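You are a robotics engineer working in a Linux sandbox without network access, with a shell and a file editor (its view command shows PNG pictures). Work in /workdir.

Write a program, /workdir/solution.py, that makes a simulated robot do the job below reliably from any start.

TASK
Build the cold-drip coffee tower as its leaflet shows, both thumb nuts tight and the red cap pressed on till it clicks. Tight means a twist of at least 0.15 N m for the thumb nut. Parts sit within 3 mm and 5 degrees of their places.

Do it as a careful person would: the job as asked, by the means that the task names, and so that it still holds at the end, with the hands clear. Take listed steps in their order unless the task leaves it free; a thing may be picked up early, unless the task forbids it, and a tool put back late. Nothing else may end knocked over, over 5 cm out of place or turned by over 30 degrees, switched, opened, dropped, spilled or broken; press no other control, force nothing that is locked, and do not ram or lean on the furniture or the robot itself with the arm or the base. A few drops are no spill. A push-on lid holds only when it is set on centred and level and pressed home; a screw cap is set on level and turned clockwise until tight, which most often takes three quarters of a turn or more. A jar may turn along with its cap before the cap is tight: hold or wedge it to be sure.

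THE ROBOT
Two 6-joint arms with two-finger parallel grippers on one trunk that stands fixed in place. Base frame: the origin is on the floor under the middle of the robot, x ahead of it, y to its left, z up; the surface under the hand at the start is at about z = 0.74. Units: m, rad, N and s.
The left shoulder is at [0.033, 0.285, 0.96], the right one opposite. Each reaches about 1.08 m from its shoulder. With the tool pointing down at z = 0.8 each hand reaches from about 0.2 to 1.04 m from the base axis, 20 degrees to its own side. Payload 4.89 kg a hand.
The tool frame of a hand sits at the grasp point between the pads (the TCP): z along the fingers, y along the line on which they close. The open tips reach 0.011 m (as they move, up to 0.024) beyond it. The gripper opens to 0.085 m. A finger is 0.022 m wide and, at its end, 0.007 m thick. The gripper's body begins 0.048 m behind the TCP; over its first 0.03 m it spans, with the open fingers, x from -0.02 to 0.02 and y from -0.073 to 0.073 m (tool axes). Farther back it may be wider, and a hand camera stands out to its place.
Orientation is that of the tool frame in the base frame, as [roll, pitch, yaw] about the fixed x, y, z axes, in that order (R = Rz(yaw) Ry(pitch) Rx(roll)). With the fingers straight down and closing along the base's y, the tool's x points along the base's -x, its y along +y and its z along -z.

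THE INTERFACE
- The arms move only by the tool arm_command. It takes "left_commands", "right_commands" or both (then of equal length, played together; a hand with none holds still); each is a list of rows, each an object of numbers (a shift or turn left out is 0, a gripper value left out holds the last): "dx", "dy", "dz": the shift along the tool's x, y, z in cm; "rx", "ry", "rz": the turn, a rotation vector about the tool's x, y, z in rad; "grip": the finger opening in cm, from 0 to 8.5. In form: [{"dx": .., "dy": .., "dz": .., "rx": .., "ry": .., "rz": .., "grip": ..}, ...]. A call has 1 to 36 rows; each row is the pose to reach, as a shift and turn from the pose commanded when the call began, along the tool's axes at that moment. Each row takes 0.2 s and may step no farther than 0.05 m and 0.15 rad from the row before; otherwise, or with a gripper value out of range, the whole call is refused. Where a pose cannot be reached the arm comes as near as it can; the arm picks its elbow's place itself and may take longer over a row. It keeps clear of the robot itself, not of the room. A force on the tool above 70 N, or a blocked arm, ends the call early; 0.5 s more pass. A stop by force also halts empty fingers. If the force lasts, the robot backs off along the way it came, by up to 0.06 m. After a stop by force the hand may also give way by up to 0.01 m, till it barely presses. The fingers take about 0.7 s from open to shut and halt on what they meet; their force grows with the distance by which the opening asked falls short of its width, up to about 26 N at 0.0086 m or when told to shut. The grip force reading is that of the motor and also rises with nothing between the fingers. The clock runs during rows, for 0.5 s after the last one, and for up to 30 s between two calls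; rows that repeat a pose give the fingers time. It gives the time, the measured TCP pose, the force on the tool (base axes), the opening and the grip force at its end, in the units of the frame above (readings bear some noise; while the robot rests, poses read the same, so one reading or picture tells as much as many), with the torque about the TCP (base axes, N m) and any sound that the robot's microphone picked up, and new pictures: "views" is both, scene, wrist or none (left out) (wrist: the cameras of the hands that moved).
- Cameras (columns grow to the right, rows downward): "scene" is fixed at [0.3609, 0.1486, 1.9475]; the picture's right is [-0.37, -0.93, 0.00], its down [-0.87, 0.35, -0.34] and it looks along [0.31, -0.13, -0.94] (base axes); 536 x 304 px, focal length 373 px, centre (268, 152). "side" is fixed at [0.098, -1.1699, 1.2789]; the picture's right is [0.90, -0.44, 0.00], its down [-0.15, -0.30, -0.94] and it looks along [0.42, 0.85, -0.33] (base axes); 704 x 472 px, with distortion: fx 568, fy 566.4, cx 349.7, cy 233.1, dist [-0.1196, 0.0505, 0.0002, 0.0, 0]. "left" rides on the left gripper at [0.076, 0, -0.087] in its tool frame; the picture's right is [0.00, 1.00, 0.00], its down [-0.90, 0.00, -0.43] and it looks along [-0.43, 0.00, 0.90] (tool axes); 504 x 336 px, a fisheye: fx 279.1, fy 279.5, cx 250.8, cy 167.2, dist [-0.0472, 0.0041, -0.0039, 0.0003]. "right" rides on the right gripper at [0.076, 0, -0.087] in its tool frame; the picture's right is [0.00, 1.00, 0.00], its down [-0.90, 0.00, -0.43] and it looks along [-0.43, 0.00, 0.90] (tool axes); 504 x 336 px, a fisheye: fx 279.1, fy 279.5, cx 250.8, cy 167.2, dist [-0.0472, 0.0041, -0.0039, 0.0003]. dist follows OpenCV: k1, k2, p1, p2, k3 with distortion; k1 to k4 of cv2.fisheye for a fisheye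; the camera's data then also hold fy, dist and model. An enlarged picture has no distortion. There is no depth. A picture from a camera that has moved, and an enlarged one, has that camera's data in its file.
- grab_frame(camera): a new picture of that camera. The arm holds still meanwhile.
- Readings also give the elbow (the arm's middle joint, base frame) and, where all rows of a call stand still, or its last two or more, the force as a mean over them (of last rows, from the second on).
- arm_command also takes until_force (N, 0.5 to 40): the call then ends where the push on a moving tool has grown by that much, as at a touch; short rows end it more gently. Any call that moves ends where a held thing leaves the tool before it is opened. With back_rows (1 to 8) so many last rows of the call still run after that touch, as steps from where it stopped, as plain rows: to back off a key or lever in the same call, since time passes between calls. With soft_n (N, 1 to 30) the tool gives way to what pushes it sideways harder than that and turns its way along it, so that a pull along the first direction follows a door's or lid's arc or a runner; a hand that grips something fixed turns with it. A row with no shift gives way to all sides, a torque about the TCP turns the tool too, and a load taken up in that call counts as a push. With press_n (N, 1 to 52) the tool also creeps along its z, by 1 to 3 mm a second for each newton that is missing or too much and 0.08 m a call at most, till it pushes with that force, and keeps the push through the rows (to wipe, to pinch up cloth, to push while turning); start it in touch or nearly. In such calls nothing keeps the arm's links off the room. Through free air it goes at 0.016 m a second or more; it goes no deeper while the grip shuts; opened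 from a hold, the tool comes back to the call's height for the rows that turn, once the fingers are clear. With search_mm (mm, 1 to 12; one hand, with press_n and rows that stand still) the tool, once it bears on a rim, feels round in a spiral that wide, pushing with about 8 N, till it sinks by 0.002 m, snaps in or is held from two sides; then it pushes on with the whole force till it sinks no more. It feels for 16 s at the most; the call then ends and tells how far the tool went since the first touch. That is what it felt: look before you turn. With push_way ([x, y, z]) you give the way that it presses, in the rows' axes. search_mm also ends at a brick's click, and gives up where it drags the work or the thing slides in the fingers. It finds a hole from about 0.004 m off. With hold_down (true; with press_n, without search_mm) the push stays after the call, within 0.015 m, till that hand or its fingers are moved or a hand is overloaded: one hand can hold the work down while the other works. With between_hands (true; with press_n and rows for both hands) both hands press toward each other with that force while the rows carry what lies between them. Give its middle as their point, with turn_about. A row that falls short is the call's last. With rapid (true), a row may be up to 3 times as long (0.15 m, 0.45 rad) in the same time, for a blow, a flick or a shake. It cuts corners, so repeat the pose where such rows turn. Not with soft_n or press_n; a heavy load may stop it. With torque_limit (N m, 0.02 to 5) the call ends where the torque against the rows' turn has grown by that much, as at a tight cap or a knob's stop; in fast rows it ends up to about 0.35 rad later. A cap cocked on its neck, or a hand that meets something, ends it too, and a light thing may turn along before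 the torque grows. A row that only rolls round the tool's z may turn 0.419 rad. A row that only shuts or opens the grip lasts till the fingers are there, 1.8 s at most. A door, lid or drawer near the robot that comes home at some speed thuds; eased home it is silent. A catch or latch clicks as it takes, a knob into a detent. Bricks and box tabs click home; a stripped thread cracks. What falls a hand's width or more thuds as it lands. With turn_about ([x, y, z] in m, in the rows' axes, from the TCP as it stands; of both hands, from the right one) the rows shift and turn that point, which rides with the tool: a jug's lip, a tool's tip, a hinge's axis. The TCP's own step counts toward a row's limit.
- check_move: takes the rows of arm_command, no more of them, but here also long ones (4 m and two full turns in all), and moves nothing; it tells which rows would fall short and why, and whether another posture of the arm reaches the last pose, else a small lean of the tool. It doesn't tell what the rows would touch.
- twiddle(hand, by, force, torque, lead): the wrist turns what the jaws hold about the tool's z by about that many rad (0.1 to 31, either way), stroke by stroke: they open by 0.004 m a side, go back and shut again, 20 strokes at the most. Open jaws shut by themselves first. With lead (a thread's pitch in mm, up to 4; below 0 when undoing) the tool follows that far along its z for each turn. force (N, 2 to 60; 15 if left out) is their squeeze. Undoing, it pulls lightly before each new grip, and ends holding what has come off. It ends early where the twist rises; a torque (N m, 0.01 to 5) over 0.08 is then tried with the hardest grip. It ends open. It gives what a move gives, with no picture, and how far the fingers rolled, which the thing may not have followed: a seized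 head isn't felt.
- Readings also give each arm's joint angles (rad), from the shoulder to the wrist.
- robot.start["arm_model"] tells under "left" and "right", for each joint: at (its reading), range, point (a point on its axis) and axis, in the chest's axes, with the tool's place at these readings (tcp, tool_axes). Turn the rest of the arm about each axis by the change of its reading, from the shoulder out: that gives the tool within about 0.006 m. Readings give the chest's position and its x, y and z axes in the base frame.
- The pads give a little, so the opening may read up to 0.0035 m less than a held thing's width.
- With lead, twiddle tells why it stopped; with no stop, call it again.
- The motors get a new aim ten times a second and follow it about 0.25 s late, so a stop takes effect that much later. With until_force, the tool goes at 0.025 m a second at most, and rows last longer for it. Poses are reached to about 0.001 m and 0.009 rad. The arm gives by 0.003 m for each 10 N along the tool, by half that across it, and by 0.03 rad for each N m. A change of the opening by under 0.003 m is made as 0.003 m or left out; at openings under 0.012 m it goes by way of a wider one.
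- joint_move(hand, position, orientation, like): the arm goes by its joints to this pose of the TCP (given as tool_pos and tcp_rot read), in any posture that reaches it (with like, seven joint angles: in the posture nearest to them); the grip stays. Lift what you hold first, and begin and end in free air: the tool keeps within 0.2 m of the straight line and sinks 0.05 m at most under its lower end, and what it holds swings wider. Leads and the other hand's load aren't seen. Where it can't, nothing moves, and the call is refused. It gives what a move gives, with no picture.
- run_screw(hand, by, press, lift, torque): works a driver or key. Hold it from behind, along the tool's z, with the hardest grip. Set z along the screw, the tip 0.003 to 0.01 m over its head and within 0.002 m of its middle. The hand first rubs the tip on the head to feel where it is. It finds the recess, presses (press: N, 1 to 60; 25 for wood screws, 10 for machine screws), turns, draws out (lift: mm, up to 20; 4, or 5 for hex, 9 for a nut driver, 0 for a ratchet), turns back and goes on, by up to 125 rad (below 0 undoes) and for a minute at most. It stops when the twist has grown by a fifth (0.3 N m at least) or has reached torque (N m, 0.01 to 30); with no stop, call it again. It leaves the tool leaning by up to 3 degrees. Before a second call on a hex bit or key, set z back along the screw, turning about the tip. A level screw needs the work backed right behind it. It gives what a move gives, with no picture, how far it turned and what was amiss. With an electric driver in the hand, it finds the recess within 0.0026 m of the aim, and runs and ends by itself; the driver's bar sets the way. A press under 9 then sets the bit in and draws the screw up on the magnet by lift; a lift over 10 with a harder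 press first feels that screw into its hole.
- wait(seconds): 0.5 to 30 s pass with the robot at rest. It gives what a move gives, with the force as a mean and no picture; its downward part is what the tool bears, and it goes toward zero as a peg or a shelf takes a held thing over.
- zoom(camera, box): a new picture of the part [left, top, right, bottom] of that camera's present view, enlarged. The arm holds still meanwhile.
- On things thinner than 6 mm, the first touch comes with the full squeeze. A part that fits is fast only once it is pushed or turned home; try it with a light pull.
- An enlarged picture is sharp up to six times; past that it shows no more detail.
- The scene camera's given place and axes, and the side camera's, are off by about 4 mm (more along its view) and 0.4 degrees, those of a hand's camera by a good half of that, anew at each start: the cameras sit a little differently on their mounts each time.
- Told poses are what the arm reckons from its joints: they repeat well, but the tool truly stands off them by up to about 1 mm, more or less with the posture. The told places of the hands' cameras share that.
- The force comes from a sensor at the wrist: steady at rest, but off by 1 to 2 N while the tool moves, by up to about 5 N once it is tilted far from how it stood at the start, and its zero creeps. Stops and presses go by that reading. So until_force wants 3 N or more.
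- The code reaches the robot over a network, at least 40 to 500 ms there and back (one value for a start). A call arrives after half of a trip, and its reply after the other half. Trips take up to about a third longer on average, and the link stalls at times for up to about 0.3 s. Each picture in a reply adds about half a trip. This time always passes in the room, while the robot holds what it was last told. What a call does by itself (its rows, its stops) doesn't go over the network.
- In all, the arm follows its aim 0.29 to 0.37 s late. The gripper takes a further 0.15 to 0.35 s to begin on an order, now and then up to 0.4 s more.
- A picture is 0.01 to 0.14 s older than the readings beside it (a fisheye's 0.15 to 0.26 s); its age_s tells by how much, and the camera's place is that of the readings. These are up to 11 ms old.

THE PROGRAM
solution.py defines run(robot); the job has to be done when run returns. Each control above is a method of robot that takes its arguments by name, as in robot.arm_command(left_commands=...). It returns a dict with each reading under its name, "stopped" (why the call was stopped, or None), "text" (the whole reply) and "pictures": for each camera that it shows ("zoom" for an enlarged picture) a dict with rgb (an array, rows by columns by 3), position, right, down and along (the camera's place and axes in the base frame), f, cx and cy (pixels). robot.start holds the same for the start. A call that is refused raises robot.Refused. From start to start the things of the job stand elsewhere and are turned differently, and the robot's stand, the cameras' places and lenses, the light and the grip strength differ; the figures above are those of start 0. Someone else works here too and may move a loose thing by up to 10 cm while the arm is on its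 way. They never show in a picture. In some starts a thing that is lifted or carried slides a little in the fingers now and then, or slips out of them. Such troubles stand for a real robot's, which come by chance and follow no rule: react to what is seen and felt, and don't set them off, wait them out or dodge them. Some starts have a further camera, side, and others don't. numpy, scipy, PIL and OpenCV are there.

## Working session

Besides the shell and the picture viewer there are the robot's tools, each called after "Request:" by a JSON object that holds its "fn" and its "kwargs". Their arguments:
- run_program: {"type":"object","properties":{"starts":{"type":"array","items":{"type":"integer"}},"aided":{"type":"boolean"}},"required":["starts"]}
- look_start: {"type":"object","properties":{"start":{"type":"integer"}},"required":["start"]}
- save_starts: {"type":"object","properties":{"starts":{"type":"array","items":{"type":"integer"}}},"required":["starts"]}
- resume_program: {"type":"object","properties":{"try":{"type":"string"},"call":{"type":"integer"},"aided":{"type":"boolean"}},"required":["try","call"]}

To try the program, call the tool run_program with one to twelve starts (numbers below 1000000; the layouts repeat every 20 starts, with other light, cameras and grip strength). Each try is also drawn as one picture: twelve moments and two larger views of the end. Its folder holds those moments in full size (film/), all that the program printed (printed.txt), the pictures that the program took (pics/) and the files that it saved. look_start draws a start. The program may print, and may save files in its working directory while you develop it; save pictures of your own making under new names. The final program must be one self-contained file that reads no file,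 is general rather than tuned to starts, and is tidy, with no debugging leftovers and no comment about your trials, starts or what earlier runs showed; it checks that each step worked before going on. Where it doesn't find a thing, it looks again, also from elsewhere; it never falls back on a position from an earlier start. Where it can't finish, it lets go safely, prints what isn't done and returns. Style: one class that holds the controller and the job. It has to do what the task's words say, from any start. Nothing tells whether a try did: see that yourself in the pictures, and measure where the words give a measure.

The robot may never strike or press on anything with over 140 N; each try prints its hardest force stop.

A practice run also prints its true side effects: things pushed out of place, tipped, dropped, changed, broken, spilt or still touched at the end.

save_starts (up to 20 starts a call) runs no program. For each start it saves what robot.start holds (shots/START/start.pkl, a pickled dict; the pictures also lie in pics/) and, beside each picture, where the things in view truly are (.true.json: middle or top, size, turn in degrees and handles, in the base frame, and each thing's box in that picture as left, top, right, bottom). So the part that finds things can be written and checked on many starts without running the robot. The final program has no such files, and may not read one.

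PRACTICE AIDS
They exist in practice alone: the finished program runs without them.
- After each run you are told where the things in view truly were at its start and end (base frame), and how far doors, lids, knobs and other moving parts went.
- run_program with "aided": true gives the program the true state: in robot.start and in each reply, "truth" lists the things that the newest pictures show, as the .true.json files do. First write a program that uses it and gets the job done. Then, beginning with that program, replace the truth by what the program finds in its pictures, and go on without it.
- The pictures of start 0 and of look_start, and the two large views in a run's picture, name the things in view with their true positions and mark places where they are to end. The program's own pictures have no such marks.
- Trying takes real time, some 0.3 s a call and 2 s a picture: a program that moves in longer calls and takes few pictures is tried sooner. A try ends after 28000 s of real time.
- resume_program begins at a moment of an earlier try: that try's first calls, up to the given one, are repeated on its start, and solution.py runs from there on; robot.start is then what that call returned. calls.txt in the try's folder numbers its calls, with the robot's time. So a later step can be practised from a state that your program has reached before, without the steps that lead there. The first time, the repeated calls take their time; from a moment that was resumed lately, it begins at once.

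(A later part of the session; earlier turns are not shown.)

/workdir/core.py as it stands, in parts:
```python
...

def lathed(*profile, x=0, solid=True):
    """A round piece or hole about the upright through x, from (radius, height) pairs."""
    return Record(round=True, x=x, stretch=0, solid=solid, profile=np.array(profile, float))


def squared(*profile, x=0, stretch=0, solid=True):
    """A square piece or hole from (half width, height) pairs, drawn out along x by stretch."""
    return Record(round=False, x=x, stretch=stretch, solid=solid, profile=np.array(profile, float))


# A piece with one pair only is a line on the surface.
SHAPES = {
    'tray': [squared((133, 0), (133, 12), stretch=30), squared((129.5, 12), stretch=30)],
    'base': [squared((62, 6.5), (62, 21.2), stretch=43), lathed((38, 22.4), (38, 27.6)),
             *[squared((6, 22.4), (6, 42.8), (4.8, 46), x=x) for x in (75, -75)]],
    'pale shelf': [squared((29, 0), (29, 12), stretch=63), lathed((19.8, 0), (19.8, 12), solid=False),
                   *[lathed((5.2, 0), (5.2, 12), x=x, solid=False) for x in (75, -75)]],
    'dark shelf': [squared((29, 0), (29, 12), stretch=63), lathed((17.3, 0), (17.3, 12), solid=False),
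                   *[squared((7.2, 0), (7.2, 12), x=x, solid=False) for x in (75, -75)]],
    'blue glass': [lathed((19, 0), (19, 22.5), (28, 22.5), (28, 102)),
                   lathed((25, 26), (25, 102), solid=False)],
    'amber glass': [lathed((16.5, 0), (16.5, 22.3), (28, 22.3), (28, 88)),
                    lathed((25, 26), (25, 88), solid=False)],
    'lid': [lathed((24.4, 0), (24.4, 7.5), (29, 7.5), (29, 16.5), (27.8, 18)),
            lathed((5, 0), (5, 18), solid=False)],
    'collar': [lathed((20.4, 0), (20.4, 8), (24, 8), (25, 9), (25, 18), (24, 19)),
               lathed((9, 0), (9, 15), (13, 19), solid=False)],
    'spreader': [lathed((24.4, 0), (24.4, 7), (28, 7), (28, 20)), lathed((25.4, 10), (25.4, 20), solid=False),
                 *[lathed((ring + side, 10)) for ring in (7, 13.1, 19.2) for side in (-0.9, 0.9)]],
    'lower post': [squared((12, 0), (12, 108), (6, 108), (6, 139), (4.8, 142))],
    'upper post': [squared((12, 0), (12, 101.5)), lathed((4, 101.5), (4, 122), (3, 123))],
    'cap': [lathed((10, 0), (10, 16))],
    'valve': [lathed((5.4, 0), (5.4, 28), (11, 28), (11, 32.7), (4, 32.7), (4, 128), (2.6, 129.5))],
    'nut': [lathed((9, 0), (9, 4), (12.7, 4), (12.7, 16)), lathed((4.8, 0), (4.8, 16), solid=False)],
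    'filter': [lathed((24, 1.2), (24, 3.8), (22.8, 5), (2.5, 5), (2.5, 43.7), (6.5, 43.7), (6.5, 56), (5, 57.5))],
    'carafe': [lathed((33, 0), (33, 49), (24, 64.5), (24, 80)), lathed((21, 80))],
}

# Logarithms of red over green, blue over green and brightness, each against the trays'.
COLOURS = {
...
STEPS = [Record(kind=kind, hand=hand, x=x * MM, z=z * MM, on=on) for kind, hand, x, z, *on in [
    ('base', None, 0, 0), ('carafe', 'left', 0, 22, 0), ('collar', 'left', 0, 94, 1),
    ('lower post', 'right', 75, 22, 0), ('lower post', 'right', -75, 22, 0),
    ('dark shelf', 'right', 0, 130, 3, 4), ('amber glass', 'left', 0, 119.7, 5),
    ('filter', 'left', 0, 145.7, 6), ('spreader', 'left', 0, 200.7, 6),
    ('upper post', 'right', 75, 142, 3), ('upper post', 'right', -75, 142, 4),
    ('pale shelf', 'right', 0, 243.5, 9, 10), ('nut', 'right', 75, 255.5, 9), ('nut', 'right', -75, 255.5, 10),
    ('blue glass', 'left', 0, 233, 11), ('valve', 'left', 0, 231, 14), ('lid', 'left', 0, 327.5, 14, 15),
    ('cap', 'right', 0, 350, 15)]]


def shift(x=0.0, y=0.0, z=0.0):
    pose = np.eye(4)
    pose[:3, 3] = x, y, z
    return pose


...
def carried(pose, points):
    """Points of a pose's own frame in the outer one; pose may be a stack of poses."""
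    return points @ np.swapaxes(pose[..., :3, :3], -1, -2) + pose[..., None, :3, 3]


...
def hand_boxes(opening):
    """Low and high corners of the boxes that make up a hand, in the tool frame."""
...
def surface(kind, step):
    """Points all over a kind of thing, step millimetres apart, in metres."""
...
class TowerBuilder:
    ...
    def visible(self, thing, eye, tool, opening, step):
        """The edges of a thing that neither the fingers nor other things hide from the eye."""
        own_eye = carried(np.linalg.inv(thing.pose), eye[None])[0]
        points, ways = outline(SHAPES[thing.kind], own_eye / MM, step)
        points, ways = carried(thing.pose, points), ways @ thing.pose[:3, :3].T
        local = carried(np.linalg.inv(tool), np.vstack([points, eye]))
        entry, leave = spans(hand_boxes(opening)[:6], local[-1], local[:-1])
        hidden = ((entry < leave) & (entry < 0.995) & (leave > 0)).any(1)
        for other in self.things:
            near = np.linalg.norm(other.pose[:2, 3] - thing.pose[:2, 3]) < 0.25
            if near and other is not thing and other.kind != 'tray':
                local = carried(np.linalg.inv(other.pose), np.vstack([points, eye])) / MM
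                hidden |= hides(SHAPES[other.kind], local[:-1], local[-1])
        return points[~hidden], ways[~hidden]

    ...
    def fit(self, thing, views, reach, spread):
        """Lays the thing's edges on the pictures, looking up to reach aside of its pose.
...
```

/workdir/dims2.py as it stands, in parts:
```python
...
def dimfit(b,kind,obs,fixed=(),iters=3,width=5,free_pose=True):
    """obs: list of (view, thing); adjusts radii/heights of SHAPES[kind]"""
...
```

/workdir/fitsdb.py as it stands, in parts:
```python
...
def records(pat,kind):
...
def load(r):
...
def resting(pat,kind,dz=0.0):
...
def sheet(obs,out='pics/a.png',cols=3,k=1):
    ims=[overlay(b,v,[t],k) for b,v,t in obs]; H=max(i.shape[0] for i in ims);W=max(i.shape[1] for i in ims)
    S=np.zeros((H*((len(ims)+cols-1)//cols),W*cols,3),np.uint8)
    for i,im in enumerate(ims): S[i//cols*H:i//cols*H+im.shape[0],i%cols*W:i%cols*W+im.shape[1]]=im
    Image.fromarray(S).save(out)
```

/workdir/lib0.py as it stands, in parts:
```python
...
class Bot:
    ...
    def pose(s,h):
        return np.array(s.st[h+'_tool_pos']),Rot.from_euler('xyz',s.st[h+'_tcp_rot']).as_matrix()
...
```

```bash
cd /workdir && cat > t8.py <<'E'
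from fitsdb import *
import core
def run(kind,shape,fixed,n=18,dz=0.0014,zs=.0003):
    SHAPES[kind]=shape; surface.cache_clear()
    obs=resting('013_*',kind,dz)[:n]
    for b,v,t in obs: t.pose[2,3]=t.z0; t.zs=zs; b.fit(t,[v],.002,(t.zs,t.ts))
    import dims2
    for i in range(2):
        for b,v,t in obs: t.pose[2,3]=t.z0; b.fit(t,[v],.001,(t.zs,t.ts))
        dimfit(None,kind,obs,fixed=fixed,iters=3)
    print('   dz',(np.array([t.pose[2,3]-t.z0 for _,_,t in obs])*1e3).round(1))
    return obs
if __name__=='__main__':
    a=run('nut',[lathed((9,0),(9,4),(12.4,4),(12.4,16)),lathed((4.6,0.1),(4.6,16),solid=False)],{('z',0),('z',16),('z',0.1)})
    b=run('dark shelf',[squared((29,0),(29,12),stretch=63),lathed((17.2,0),(17.2,12),solid=False),*[squared((6.6,0),(6.6,10.5),(7.6,12),x=x,solid=False) for x in(75,-75)]],{('z',0),('z',12)})
    c=run('spreader',SHAPES['spreader'],{('z',0),('z',20)})
    d=run('upper post',SHAPES['upper post'],{('z',0),('z',123)})
    e=run('pale shelf',[squared((29,0),(29,12),stretch=63),lathed((20.2,0),(20.2,12),solid=False),*[lathed((4.6,0),(4.6,12),x=x,solid=False) for x in(75,-75)]],{('z',0),('z',12)})
    sheet([a[2],a[4],b[2],c[2],d[2],e[2]])
E
python t8.py 2>&1 | cut -c1-300
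```

```text
nut [[[9.0, 0.0], [9.0, 3.57], [12.37, 3.57], [12.37, 16.0]], [[4.78, 0.1], [4.78, 16.0]]] q 0.79
   support {(0, 2): 0.55, (0, 2.5): 0.62, (0, 3): 0.9, (1, 0): 0.8, (1, 1): 0.95}
nut [[[9.0, 0.0], [9.0, 3.55], [12.38, 3.55], [12.38, 16.0]], [[4.8, 0.1], [4.8, 16.0]]] q 0.8
   support {(0, 2): 0.55, (0, 2.5): 0.6, (0, 3): 0.9, (1, 0): 0.67, (1, 1): 0.98}
   dz [-0.2 -0.9 -0.8 -0.5 -0.9 -0.6 -0.3 -0.5 -0.3]
dark shelf [[[28.98, 0.0], [28.98, 12.0]], [[17.19, 0.0], [17.19, 12.0]], [[6.65, 0.0], [6.65, 11.09], [6.4, 12.0]], [[6.76, 0.0], [6.76, 11.09], [6.75, 12.0]]] q 0.87
   support {(0, 1): 0.93, (1, 0): 0.89, (1, 1): 0.99, (2, 0): 0.95, (2, 1): 0.81, (2, 2): 0.65, (3, 0): 0.8, (3, 1): 0.67, (3, 2): 0.59}
dark shelf [[[28.98, 0.0], [28.98, 12.0]], [[17.19, 0.0], [17.19, 12.0]], [[6.78, 0.0], [6.78, 10.98], [6.38, 12.0]], [[6.76, 0.0], [6.76, 10.98], [6.75, 12.0]]] q 0.87
   support {(0, 1): 0.93, (1, 0): 0.9, (1, 1): 0.99, (2, 0): 0.97, (2, 1): 0.92, (2, 2): 0.64, (3, 0): 0.79, (3, 1): 0.67, (3, 2): 0.57}
   dz [ 0.2  0.2  0.4 -0.1 -0.6 -0.3  0.3  0.1  0.2  0.1  0.3  0.1]
spreader [[[24.4, 0.0], [24.4, 6.51], [27.86, 6.51], [27.86, 20.0]], [[25.18, 10.28], [25.18, 20.0]], [[6.12, 10.28]], [[7.8, 10.28]], [[12.13, 10.28]], [[13.88, 10.28]], [[18.2, 10.28]], [[19.92, 10.28]]] q 0.73
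   support {(0, 2): 0.83, (0, 2.5): 0.56, (0, 3): 0.84, (1, 0): 0.61, (1, 1): 0.48, (2, 0): 0.89, (3, 0): 0.67, (4, 0): 0.83, (5, 0): 0.68, (6, 0): 0.83, (7, 0): 0.73}
spreader [[[24.4, 0.0], [24.4, 6.46], [27.83, 6.46], [27.83, 20.0]], [[25.14, 10.31], [25.14, 20.0]], [[6.11, 10.31]], [[7.8, 10.31]], [[12.13, 10.31]], [[13.88, 10.31]], [[18.2, 10.31]], [[19.91, 10.31]]] q 0.73
   support {(0, 2): 0.81, (0, 2.5): 0.5, (0, 3): 0.81, (1, 0): 0.64, (1, 1): 0.52, (2, 0): 0.91, (3, 0): 0.68, (4, 0): 0.82, (5, 0): 0.68, (6, 0): 0.83, (7, 0): 0.72}
   dz [ 0.1 -0.4  0.1]
upper post [[[11.93, -0.0], [11.93, 100.28]], [[3.99, 100.28], [3.99, 121.55], [3.01, 123.0]]] q 0.93
   support {(0, 0): 0.93, (0, 0.5): 0.99, (0, 1): 0.86, (1, 0): 0.82, (1, 0.5): 0.93, (1, 1): 0.7, (1, 2): 0.74}
upper post [[[11.92, -0.0], [11.92, 99.94]], [[3.98, 99.94], [3.98, 121.57], [2.98, 123.0]]] q 0.95
   support {(0, 0): 0.92, (0, 0.5): 0.99, (0, 1): 0.9, (1, 0): 0.84, (1, 0.5): 0.93, (1, 1): 0.91, (1, 2): 0.93}
   dz [ 0.4  0.   0.3 -0.1 -0.  -0.1 -0.   0.2  0.3  0.4  0.1  0.8  0.3  0.3 -0.  -0.1 -0.3  0.2]
pale shelf [[[28.93, 0.0], [28.93, 12.0]], [[20.21, 0.0], [20.21, 12.0]], [[4.87, 0.0], [4.87, 12.0]], [[4.68, 0.0], [4.68, 12.0]]] q 0.92
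   support {(0, 0.5): 0.0, (0, 1): 0.98, (1, 0): 0.85, (1, 1): 0.95, (2, 0): 0.59, (2, 1): 0.77, (3, 0): 0.62, (3, 1): 0.68}
pale shelf [[[28.93, 0.0], [28.93, 12.0]], [[20.21, 0.0], [20.21, 12.0]], [[4.88, 0.0], [4.88, 12.0]], [[4.68, 0.0], [4.68, 12.0]]] q 0.92
   support {(0, 0.5): 0.0, (0, 1): 0.98, (1, 0): 0.85, (1, 1): 0.95, (2, 0): 0.59, (2, 1): 0.76, (3, 0): 0.6, (3, 1): 0.68}
   dz [-0.2 -0.2 -0.6 -0.6 -0.4 -0.4 -0.   0.   0.2]
```

View /workdir/pics/a.png

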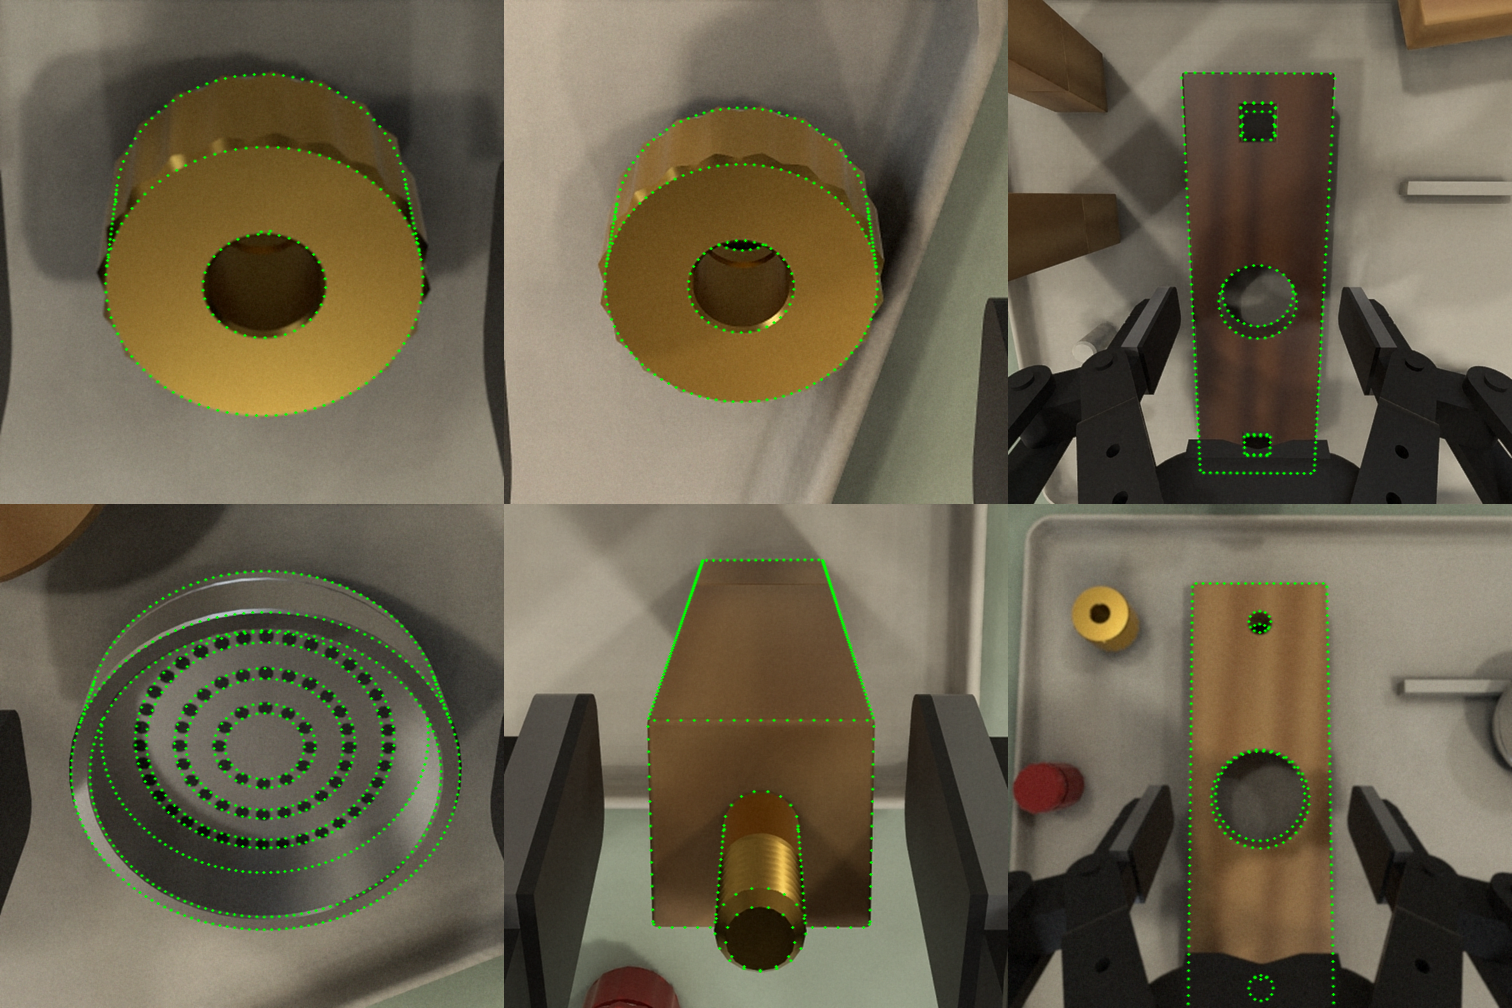

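```bash
cd /workdir && cat > t9.py <<'E'
from t8 import *
SHAPES['base']=[squared((62,6.5),(62,21.2),stretch=43),lathed((38,22.4),(38,27.6)),*[squared((6,22.4),(6,42.8),(4.8,46),x=x) for x in(75,-75)]]
o=run('base',[squared((62,5),(62,20),stretch=43),lathed((38,21),(38,26.4)),lathed((34.4,21.1),(34.4,26.5),solid=False),*[squared((6,21),(6,42.5),(4.5,45),x=x) for x in(75,-75)]],{},n=24)
sheet([o[1],o[7],o[16]])
E
python t9.py | cut -c1-400
```

```text
base [[[62.07, 5.73], [62.07, 19.03]], [[38.01, 19.52], [38.01, 25.32]], [[34.91, 20.48], [34.91, 24.51]], [[5.87, 19.52], [5.87, 40.51], [4.91, 43.82]], [[5.99, 19.52], [5.99, 40.51], [4.77, 43.82]]] q 0.95
   support {(0, 0): 0.9, (0, 0.5): 0.91, (0, 1): 0.98, (1, 0): 0.98, (1, 0.5): 1.0, (1, 1): 1.0, (3, 0): 0.71, (3, 0.5): 0.56, (3, 1): 0.83, (3, 2): 0.94, (4, 0): 1.0, (4, 0.5): 0.92, (4, 1): 0.87, (4, 2): 0.95}
base [[[62.14, 8.83], [62.14, 18.62]], [[38.02, 18.98], [38.02, 24.38]], [[35.14, 19.96], [35.14, 23.55]], [[5.9, 18.98], [5.9, 39.98], [4.96, 43.41]], [[5.99, 18.98], [5.99, 39.98], [4.81, 43.41]]] q 0.96
   support {(0, 0): 1.0, (0, 0.5): 0.8, (0, 1): 0.99, (1, 0): 0.96, (1, 0.5): 1.0, (1, 1): 0.92, (3, 0): 0.8, (3, 0.5): 0.55, (3, 1): 0.9, (3, 2): 0.9, (4, 0): 0.99, (4, 0.5): 0.9, (4, 1): 0.87, (4, 2): 0.93}
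   dz [0.4 0.3 0.5 0.3 0.3 0.  0.  0.2 0.5 0.4 0.2 0.2 0.1 0.  0.4 0.4 0.8 0.2 0.3 0.1 0.2 0.4 0.5 0.4]
```

View /workdir/pics/a.png

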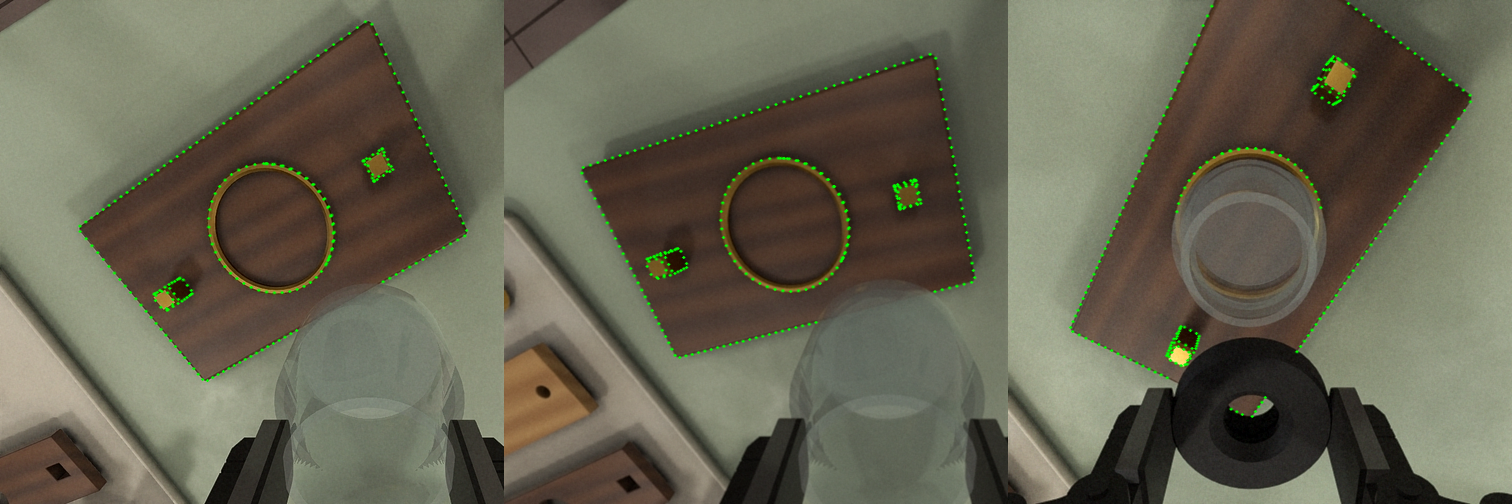

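```bash
cd /workdir && cat > t9.py <<'E'
from t8 import *
SHAPES['base']=[squared((62,6.5),(62,21.2),stretch=43),lathed((38,22.4),(38,27.6)),*[squared((6,22.4),(6,42.8),(4.8,46),x=x) for x in(75,-75)]]
o=run('base',[squared((61.5,7),(61.5,21.3),stretch=42.5),lathed((37.5,22),(37.5,27.5)),lathed((34.5,22),(34.5,27.5),solid=False),*[squared((6,22),(6,43.5),(4.5,46),x=x) for x in(74,-74)]],{('z',22),('z',46)},n=24)
b=run('dark shelf',[squared((29,0),(29,12),stretch=63),lathed((17.2,0),(17.2,12),solid=False),*[squared((6.8,0),(6.8,12),x=x,solid=False) for x in(74,-74)]],{('z',0),('z',12)})
e=run('pale shelf',[squared((29,0),(29,12),stretch=63),lathed((20.2,0),(20.2,12),solid=False),*[lathed((4.8,0),(4.8,12),x=x,solid=False) for x in(74,-74)]],{('z',0),('z',12)})
sheet([o[1],b[1],e[1]])
E
python t9.py | cut -c1-400
```

```text
base [[[61.42, 8.53], [61.42, 21.66]], [[37.55, 22.0], [37.55, 26.44]], [[34.91, 22.0], [34.91, 26.44]], [[5.88, 22.0], [5.88, 42.98], [4.88, 46.0]], [[5.9, 22.0], [5.9, 42.98], [4.76, 46.0]]] q 0.92
   support {(0, 0): 0.89, (0, 0.5): 0.91, (0, 1): 0.98, (1, 0): 0.98, (1, 0.5): 1.0, (1, 1): 0.85, (2, 0): 0.77, (2, 1): 0.78, (3, 0): 0.9, (3, 0.5): 0.68, (3, 1): 0.87, (3, 2): 0.88, (4, 0): 1.0, (4, 0.5): 0.91, (4, 1): 0.9, (4, 2): 0.93}
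base [[[61.46, 11.38], [61.46, 21.52]], [[37.55, 22.0], [37.55, 25.94]], [[35.02, 22.0], [35.02, 25.94]], [[5.89, 22.0], [5.89, 42.92], [4.9, 46.0]], [[5.91, 22.0], [5.91, 42.92], [4.76, 46.0]]] q 0.93
   support {(0, 0): 1.0, (0, 0.5): 0.92, (0, 1): 0.99, (1, 0): 0.96, (1, 0.5): 1.0, (1, 1): 0.83, (2, 0): 0.8, (2, 1): 0.81, (3, 0): 0.85, (3, 0.5): 0.7, (3, 1): 0.87, (3, 2): 0.86, (4, 0): 1.0, (4, 0.5): 0.92, (4, 1): 0.89, (4, 2): 0.95}
   dz [ 0.5  0.4  0.4  0.7  0.7  0.2  0.2  0.3  0.5  0.3  0.6  0.6  0.2  0.2  0.2  0.3  0.7  0.6  0.7  0.3  0.4 -0.1  0.5  0.5]
dark shelf [[[28.87, 0.0], [28.87, 12.0]], [[17.17, 0.0], [17.17, 12.0]], [[6.66, 0.0], [6.66, 12.0]], [[6.85, 0.0], [6.85, 12.0]]] q 0.9
   support {(0, 1): 0.93, (1, 0): 0.87, (1, 1): 0.99, (2, 0): 0.54, (2, 1): 0.86, (3, 0): 0.84, (3, 1): 0.78}
dark shelf [[[28.85, 0.0], [28.85, 12.0]], [[17.16, 0.0], [17.16, 12.0]], [[6.66, 0.0], [6.66, 12.0]], [[6.85, 0.0], [6.85, 12.0]]] q 0.9
   support {(0, 1): 0.93, (1, 0): 0.87, (1, 1): 0.98, (2, 0): 0.57, (2, 1): 0.85, (3, 0): 0.84, (3, 1): 0.78}
   dz [ 0.7  0.5  0.6  0.3 -0.3 -0.1  0.7  0.5  0.6  0.5  0.6  0.5]
pale shelf [[[28.83, 0.0], [28.83, 12.0]], [[20.16, 0.0], [20.16, 12.0]], [[4.9, 0.0], [4.9, 12.0]], [[4.84, 0.0], [4.84, 12.0]]] q 0.95
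   support {(0, 0.5): 0.0, (0, 1): 0.98, (1, 0): 0.85, (1, 1): 0.94, (2, 0): 0.51, (2, 1): 0.91, (3, 0): 0.98, (3, 1): 0.95}
pale shelf [[[28.81, 0.0], [28.81, 12.0]], [[20.15, 0.0], [20.15, 12.0]], [[4.9, 0.0], [4.9, 12.0]], [[4.84, 0.0], [4.84, 12.0]]] q 0.95
   support {(0, 0.5): 0.0, (0, 1): 0.98, (1, 0): 0.85, (1, 1): 0.94, (2, 0): 0.51, (2, 1): 0.91, (3, 0): 0.98, (3, 1): 0.98}
   dz [ 0.3  0.4 -0.3 -0.   0.  -0.1  0.4  0.3  0.4]
```

```bash
cd /workdir && tail -9 runs/013_start0/log.txt | cut -c1-220; tail -7 runs/013_start7/log.txt | cut -c1-220; tail -5 runs/013_start0/calls.txt; tail -5 runs/013_start7/calls.txt; tail -12 runs/011_start1/calls.txt;  grep -h "inspect ->" runs/013_start{0,8,10,13}/log.txt | head -0; for s in 0 8 10 13; do grep -h -B1 "inspect ->" runs/013_start$s/log.txt | grep fit | head -8 | cut -c1-140; done
```

```text
 248   409  CALL arm_command {'until_force': 4.5} stopped= None (782.7 -249.5 848.0 t14.6) F [-0.4 -0.2  1. ] T [0.01, -0.02, 0.0] w 38.0 
 249   409  fit upper post [249] q0.92 [0.1 -0.0 0.1|-0.0 0.1 0.0] (789.9 -249.6 743.2 t0.3) err [-0.5  0.4 -0.3]
 249   409  fit upper post [244, 246, 249] q0.92 [-0.2 0.0 0.1|0.0 -0.1 0.0] (789.7 -249.6 743.2 t0.4) err [-0.8  0.4 -0.3]
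 250   411  grip -> 24.0 asked 0.0 force 26.1
 251   411   fit upper post [251] q0.89 [0.5 -0.1 -0.4|-0.4 0.2 -0.0] (790.1 -249.7 742.8 t0.4) err [-0.1  0.7 -1.7]
 251   411  inspect -> (np.True_, '(19.2 -0.3 103.6 t14.3)', array([-14.2,   0.4]))
 251   411 pick -> True
 251   411  outlook -> [-64.1 31.4 185.7|0.0 0.0 0.0]
 252   413   SLIP time: 413.3 / left_tool_pos: [0.4502, 0.4504, 1.1001] / left_tcp_rot: [3.138, -0.002, 3.14] / left_wrist_force: [0.2, -0.5, 0.2] / left_torque: [0.1, 0.02, -0.01] / left_grip_width: 0.0848 / left_grasp_
 139   255  fit lower post [134, 136, 139] q0.83 [0.1 1.1 0.0|0.5 -0.0 -0.1] (740.2 -181.6 745.2 t0.4) err [ 0.1 -1.1  1.2]
 140   257  grip -> 24.0 asked 0.0 force 41.9
 141   257   fit lower post [141] q0.80 [-0.4 -1.1 -0.3|-0.8 0.0 1.3] (739.7 -182.7 744.8 t1.2) err [-0.3 -1.3  0.8]
 141   257  inspect -> (np.True_, '(0.6 0.5 111.5 t1.0)', array([-1. , -0.1]))
 141   257 pick -> True
 141   257  outlook -> [-49.4 52.5 19.3|0.0 0.0 0.0]
 143   262   SLIP time: 261.7 / left_tool_pos: [0.4494, 0.45, 1.0997] / left_tcp_rot: [3.142, 0.004, 3.14] / left_wrist_force: [-0.1, -1.3, -0.1] / left_torque: [0.21, -0.02, -0.01] / left_grip_width: 0.0853 / left_grasp
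248 409.4 s arm_command
249 409.6 s zoom
250 411.2 s arm_command
251 411.4 s zoom
252 413.3 s arm_command
139 254.9 s zoom
140 256.9 s arm_command
141 257.3 s zoom
142 259.8 s arm_command
143 261.7 s arm_command
126 200.1 s arm_command
127 202.0 s arm_command
128 202.2 s zoom
129 203.8 s arm_command
130 204.0 s zoom
131 206.3 s arm_command
132 207.6 s arm_command
133 211.5 s arm_command
134 211.7 s zoom
135 211.9 s zoom
136 213.6 s arm_command
137 213.7 s zoom
  75   137   fit carafe [75] q0.71 [0.2 -1.1 -0.1|-0.1 0.1 -0.0] (784.4 508.2 745.5 t0.4) err [ 0.2 -0.   1.5]
  81   145   fit carafe [81] q0.75 [-0.3 0.2 -0.2|-0.1 0.1 0.0] (615.3 106.5 864.6 t0.3) err [-0.5  0.5  1.6]
  97   169   fit collar [97] q0.83 [2.9 -0.5 -3.1|0.1 -2.2 -0.0] (562.5 344.6 742.5 t2.5) err [ 2.1 -0.4 -1. ]
 103   177   fit collar [103] q0.79 [0.2 0.3 -1.2|-0.0 -0.2 0.0] (615.9 107.1 863.9 t0.2) err [ 1.8 -0.9 -1.6]
 120   202   fit lower post [120] q0.88 [-0.2 -0.6 0.2|-0.3 0.4 0.3] (789.5 -130.4 745.3 t0.5) err [-0.  -0.   1.3]
 126   211   fit lower post [126] q0.76 [-1.4 -0.2 -1.1|-0.5 -0.0 0.5] (606.5 179.3 863.3 t0.7) err [-0.7  0.2  3.3]
 143   237   fit lower post [143] q0.90 [-0.1 0.2 0.7|-0.2 0.1 0.4] (789.2 -189.4 745.5 t0.2) err [-0.7  0.9  1.5]
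 149   244   fit lower post [149] q0.91 [-0.4 -0.1 -0.1|0.1 -0.2 0.4] (623.4 32.1 864.6 t0.4) err [-0.9  0.6  1.6]
  84   170   fit carafe [84] q0.73 [0.1 -0.8 0.2|0.0 -0.0 -0.0] (786.8 445.1 745.8 t0.3) err [0.6 0.2 1.8]
  90   179   fit carafe [90] q0.75 [-0.0 0.6 -0.0|0.2 -0.0 0.0] (666.5 93.2 864.7 t0.1) err [0.5 0.2 1.7]
 106   207   fit collar [106] q0.79 [3.0 0.2 -3.3|0.1 -2.4 0.0] (563.2 345.3 742.7 t2.7) err [ 2.8  0.3 -0.8]
 112   216   fit collar [112] q0.74 [-0.0 -0.2 -0.5|-0.1 -0.2 0.0] (666.2 93.4 864.8 t0.5) err [ 3.2 -0.5 -1.7]
 129   245   fit lower post [129] q0.85 [-0.1 -0.6 -0.7|-0.5 -0.2 0.7] (789.3 -130.7 745.1 t0.7) err [-1.1  0.1  1.1]
 135   254   fit lower post [135] q0.86 [0.6 0.7 0.4|0.5 -0.6 0.1] (624.6 156.9 865.2 t0.6) err [-1.1  0.4  1.2]
 152   283   fit lower post [152] q0.90 [-0.4 -0.1 0.2|-0.1 -0.5 0.4] (789.1 -190.0 745.4 t0.6) err [-0.6  0.1  1.4]
 158   292   fit lower post [158] q0.88 [-0.1 0.2 -0.0|0.2 -0.2 0.4] (705.0 31.9 864.6 t0.1) err [-0.9  1.   1.6]
  75   127   fit carafe [75] q0.70 [-0.5 -0.4 0.7|0.2 0.2 0.0] (874.6 435.5 745.4 t0.4) err [-0.6 -0.6  1.4]
  81   135   fit carafe [81] q0.69 [0.4 -0.3 0.4|0.1 0.1 0.0] (699.5 22.2 865.1 t0.3) err [-0.7 -0.9  2.1]
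  98   158   fit collar [98] q0.74 [2.7 -0.2 -2.8|0.1 -2.3 0.0] (662.0 294.0 742.3 t2.7) err [ 1.5 -0.9 -1.2]
 104   165   fit collar [104] q0.71 [0.5 -0.1 -0.0|-0.3 -0.2 0.0] (698.7 23.2 865.1 t0.3) err [ 1.7 -1.7 -2.4]
 122   191   fit lower post [122] q0.81 [0.2 0.0 0.2|0.0 0.1 -1.1] (890.9 -240.2 745.2 t0.1) err [ 1.1 -0.2  1.2]
 128   199   fit lower post [128] q0.86 [0.7 0.3 -0.4|0.0 0.1 0.8] (714.2 96.8 865.1 t0.2) err [ 0.4 -0.1  1.1]
 145   223   fit lower post [145] q0.78 [-0.3 0.1 0.6|0.1 0.3 -0.2] (890.7 -180.5 744.4 t0.2) err [ 0.9 -0.5  0.4]
 151   229   fit lower post [151] q0.83 [0.1 0.4 0.2|0.0 0.1 0.6] (686.3 -49.1 865.5 t0.0) err [ 1.3 -0.1  0.5]
  75   139   fit carafe [75] q0.66 [0.1 -0.5 0.1|0.0 0.0 0.0] (760.6 521.4 745.6 t0.4) err [ 0.3 -0.7  1.6]
  81   148   fit carafe [81] q0.73 [0.4 0.2 0.4|0.1 0.1 0.0] (571.5 111.6 865.5 t0.4) err [-0.2 -0.5  1.5]
  97   173   fit collar [97] q0.78 [2.3 0.7 -2.6|1.0 -1.4 0.0] (534.7 369.0 743.1 t1.9) err [ 1.4 -0.1 -0.4]
 103   181   fit collar [103] q0.74 [0.5 0.2 -0.1|-0.1 0.1 0.0] (572.2 111.9 864.9 t0.2) err [ 1.3 -1.1 -0.6]
 120   206   fit lower post [120] q0.85 [0.2 -1.1 -0.5|-0.9 0.1 -0.9] (740.6 -131.4 744.5 t0.8) err [ 0.8 -0.4  0.5]
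 126   214   fit lower post [126] q0.85 [0.7 2.0 0.3|0.5 -0.4 1.1] (528.9 174.3 864.7 t0.6) err [ 0.3 -0.1  0.7]
 143   240   fit lower post [143] q0.89 [-0.5 0.3 0.7|-0.2 -0.1 0.3] (739.6 -189.1 745.5 t0.3) err [-0.7  1.   1.5]
 149   248   fit lower post [149] q0.84 [0.4 -0.2 -0.4|-0.0 0.1 0.3] (616.2 51.2 864.8 t0.2) err [-0.6  0.4  0.8]
```

```bash
cd /workdir && python - <<'E'
s=open('core.py').read()
old=s[s.index("SHAPES = {"):s.index("# Logarithms of red")]
new='''SHAPES = {
    'tray': [squared((133, 0), (133, 12), stretch=30), squared((129.5, 12), stretch=30)],
    'base': [squared((61.5, 8), (61.5, 21.6), stretch=42.5), lathed((37.5, 22), (37.5, 26)), hole((35, 22), (35, 26)),
             *[squared((5.9, 22), (5.9, 43), (4.8, 46), x=x) for x in (74, -74)]],
    'pale shelf': [squared((28.9, 0), (28.9, 12), stretch=63), hole((20.2, 0), (20.2, 12)),
                   *[hole((4.85, 0), (4.85, 12), x=x) for x in (74, -74)]],
    'dark shelf': [squared((28.9, 0), (28.9, 12), stretch=63), hole((17.2, 0), (17.2, 12)),
                   *[squared((6.8, 0), (6.8, 12), x=x, solid=False) for x in (74, -74)]],
    'blue glass': [lathed((19.5, 0), (19.5, 22.8), (28, 22.8), (28, 102)), hole((25, 26), (25, 102))],
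    'amber glass': [lathed((16.5, 0), (16.5, 23.2), (28, 23.2), (28, 88)), hole((25, 26), (25, 88))],
    'lid': [lathed((24.4, 0), (24.4, 8.1), (29, 8.1), (29, 16.8), (27.8, 18)), hole((4.95, 0), (4.95, 18))],
    'collar': [lathed((20.4, 0), (20.4, 8), (24, 8), (25.1, 8.9), (25.1, 17.9), (24.1, 19)),
               hole((9, 0), (9, 14.9), (13, 19))],
    'spreader': [lathed((24.4, 0), (24.4, 6.6), (27.9, 6.6), (27.9, 20)), hole((25.2, 10.2), (25.2, 20)),
                 *[lathed((ring + side, 10.2)) for ring in (7, 13, 19) for side in (-0.87, 0.87)]],
    'lower post': [squared((11.95, 0), (11.95, 107.9), (6, 107.9), (6, 139.6), (4.5, 142))],
    'upper post': [squared((11.95, 0), (11.95, 100)), lathed((4, 100), (4, 121.6), (3, 123))],
    'cap': [lathed((10, 0), (10, 16))],
    'valve': [lathed((5.4, 0), (5.4, 29), (11, 29), (11, 32.8), (4, 32.8), (4, 128.3), (2.8, 129.7))],
    'nut': [lathed((9, 0), (9, 3.6), (12.65, 3.6), (12.65, 15.1), (12.2, 16)), hole((4.75, 0), (4.75, 16))],
    'filter': [lathed((22.6, 0), (24, 1.4), (24, 4.2), (22.6, 5.8), (2.5, 5.8), (2.5, 45.2), (6.5, 45.2),
                      (6.5, 56.4), (5, 58))],
    'carafe': [lathed((33.1, 0), (33.1, 46), (24.1, 64.3), (24.1, 80)), lathed((21.1, 80))],
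}

'''
s=s.replace(old,new)
s=s.replace('''def lathed(*profile, x=0, solid=True):
    """A round piece or hole about the upright through x, from (radius, height) pairs."""
    return Record(round=True, x=x, stretch=0, solid=solid, profile=np.array(profile, float))
''','''def lathed(*profile, x=0, solid=True):
    """A round piece about the upright through x, from (radius, height) pairs."""
    return Record(round=True, x=x, stretch=0, solid=solid, profile=np.array(profile, float))


def hole(*profile, x=0):
    return lathed(*profile, x=x, solid=False)
''')
old=s[s.index("    ('base', None, 0, 0)"):s.index("def shift(")]
new='''    ('base', None, 0, 0), ('carafe', 'left', 0, 22, 0), ('collar', 'left', 0, 94, 1),
    ('lower post', 'right', 74, 22, 0), ('lower post', 'right', -74, 22, 0),
    ('dark shelf', 'right', 0, 130, 3, 4), ('amber glass', 'left', 0, 120, 5),
    ('filter', 'left', 0, 146, 6), ('spreader', 'left', 0, 201, 6),
    ('upper post', 'right', 74, 142, 3), ('upper post', 'right', -74, 142, 4),
    ('pale shelf', 'right', 0, 242, 9, 10), ('nut', 'right', 74, 254, 9), ('nut', 'right', -74, 254, 10),
    ('blue glass', 'left', 0, 232, 11), ('valve', 'left', 0, 230, 14), ('lid', 'left', 0, 326, 14, 15),
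    ('cap', 'right', 0, 348, 15)]]


'''
s=s.replace(old,new)
s=s.replace("hand_boxes(opening)[:6]","hand_boxes(opening)[:7]")
open('core.py','w').write(s)
E
cat > t10.py <<'E'
from fitsdb import *
for kind in ('lower post','upper post','carafe','dark shelf'):
  for r in records('013_*',kind):
    if not r['held']: continue
    b,v,t,tr=load(r)
    if not tr: continue
    p0=t.pose; out=[]
    for dz in (0,-.0025,-.005,.0025):
        t.pose=shift(z=dz)@p0; q=b.fit(t,[v],.004,(.003,.04)); c=carried(t.pose,np.array([[0,0,surface(kind,5)[:,2].max()/2]]))[0]
        out.append(f"{q:.2f} {(c-tr['centre'])*1e3}")
    print(kind[:5],r['run'][4:],r['n'],' '.join(out))
E
python t10.py | awk 'NR%2==0' | head -40
```

```text
lower start0 126 0.97 [-1.02  0.08  1.66] 0.97 [-1.    0.08  1.62] 0.97 [-0.97  0.08  1.56] 0.74 [-0.87  0.31  4.31]
lower start0 149 0.99 [-1.08  0.59  1.93] 0.91 [-0.94  0.6   1.66] 0.75 [-0.83  0.33 -2.46] 0.99 [-1.09  0.59  1.96]
lower start10 128 0.96 [-0.23  0.06  1.53] 0.95 [-0.19  0.06  1.46] 0.79 [ 0.02 -0.16 -1.73] 0.81 [ 0.48 -0.03  2.4 ]
lower start10 151 0.95 [0.43 0.01 1.2 ] 0.95 [0.48 0.   1.12] 0.76 [ 0.97  0.11 -2.22] 0.95 [0.43 0.01 1.21]
lower start13 126 0.97 [-0.2  -0.42  1.26] 0.84 [-0.14 -0.43 -0.2 ] 0.80 [-0.17 -0.31 -1.66] 0.96 [-0.24 -0.46  1.34]
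lower start13 149 0.89 [-0.81  0.3   1.08] 0.79 [-0.83  0.29 -1.01] 0.76 [-0.82  0.44 -2.56] 0.84 [-0.81  0.29  2.34]
lower start7 141 0.92 [-0.23 -1.13  1.43] 0.71 [-0.19 -1.13 -0.96] 0.71 [-0.22 -1.13 -1.1 ] 0.68 [-0.37 -1.    3.12]
lower start8 135 0.94 [-1.25  0.14  1.64] 0.85 [-1.14  0.21  1.39] 0.75 [-1.03  0.19 -1.48] 0.89 [-1.21  0.19  1.51]
lower start8 158 0.97 [-1.07  0.88  1.8 ] 0.81 [-1.1   0.82  0.3 ] 0.81 [-0.92  0.79 -1.24] 0.97 [-1.08  0.87  1.81]
upper start0 251 0.77 [-0.92  0.68 -1.35] 0.82 [-0.58  0.65 -4.67] 0.77 [-0.93  0.55 -7.06] 0.91 [-1.02  0.75  0.58]
upper start10 255 0.85 [0.6  0.29 1.01] 0.86 [0.6  0.29 0.93] 0.77 [ 0.6   0.29 -1.93] 0.85 [0.6  0.29 1.04]
upper start13 272 0.90 [-0.38  0.3   0.45] 0.81 [-0.3   0.31 -2.67] 0.75 [-0.28  0.23 -4.58] 0.89 [-0.4   0.3   0.51]
upper start8 267 0.83 [-1.36  1.05 -1.2 ] 0.79 [-1.19  1.03 -3.68] 0.77 [-1.58  1.18 -5.9 ] 0.92 [-1.98  1.22  0.81]
caraf start0 81 0.77 [-0.25  0.37  1.2 ] 0.41 [-0.5   0.38 -1.26] 0.40 [-0.5   0.46 -1.28] 0.77 [-0.26  0.37  1.22]
caraf start10 81 0.73 [-0.5  -0.99  1.77] 0.73 [-0.49 -0.99  1.75] 0.41 [-0.84 -0.8  -0.5 ] 0.73 [-0.5  -0.98  1.78]
caraf start13 81 0.74 [-0.05 -0.57  1.13] 0.75 [-0.04 -0.57  1.12] 0.44 [-0.37 -0.47 -1.34] 0.74 [-0.06 -0.56  1.15]
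caraf start7 75 0.73 [-0.52 -0.26  1.54] 0.73 [-0.51 -0.26  1.52] 0.46 [ 1.23  1.06 -3.69] 0.73 [-0.53 -0.26  1.57]
caraf start8 84 0.75 [0.77 0.21 1.51] 0.45 [ 0.67  0.05 -1.1 ] 0.40 [ 2.81 -0.01 -3.6 ] 0.75 [0.76 0.21 1.53]
dark  start0 166 0.91 [-0.19 -0.19  2.03] 0.92 [-0.19 -0.18  1.94] 0.93 [-0.19 -0.15  1.89] 0.91 [-0.18 -0.19  2.08]
dark  start13 166 0.90 [ 0.91 -0.57  2.14] 0.90 [ 0.91 -0.56  2.07] 0.90 [ 0.91 -0.54  1.98] 0.90 [ 0.89 -0.61  2.26]
```

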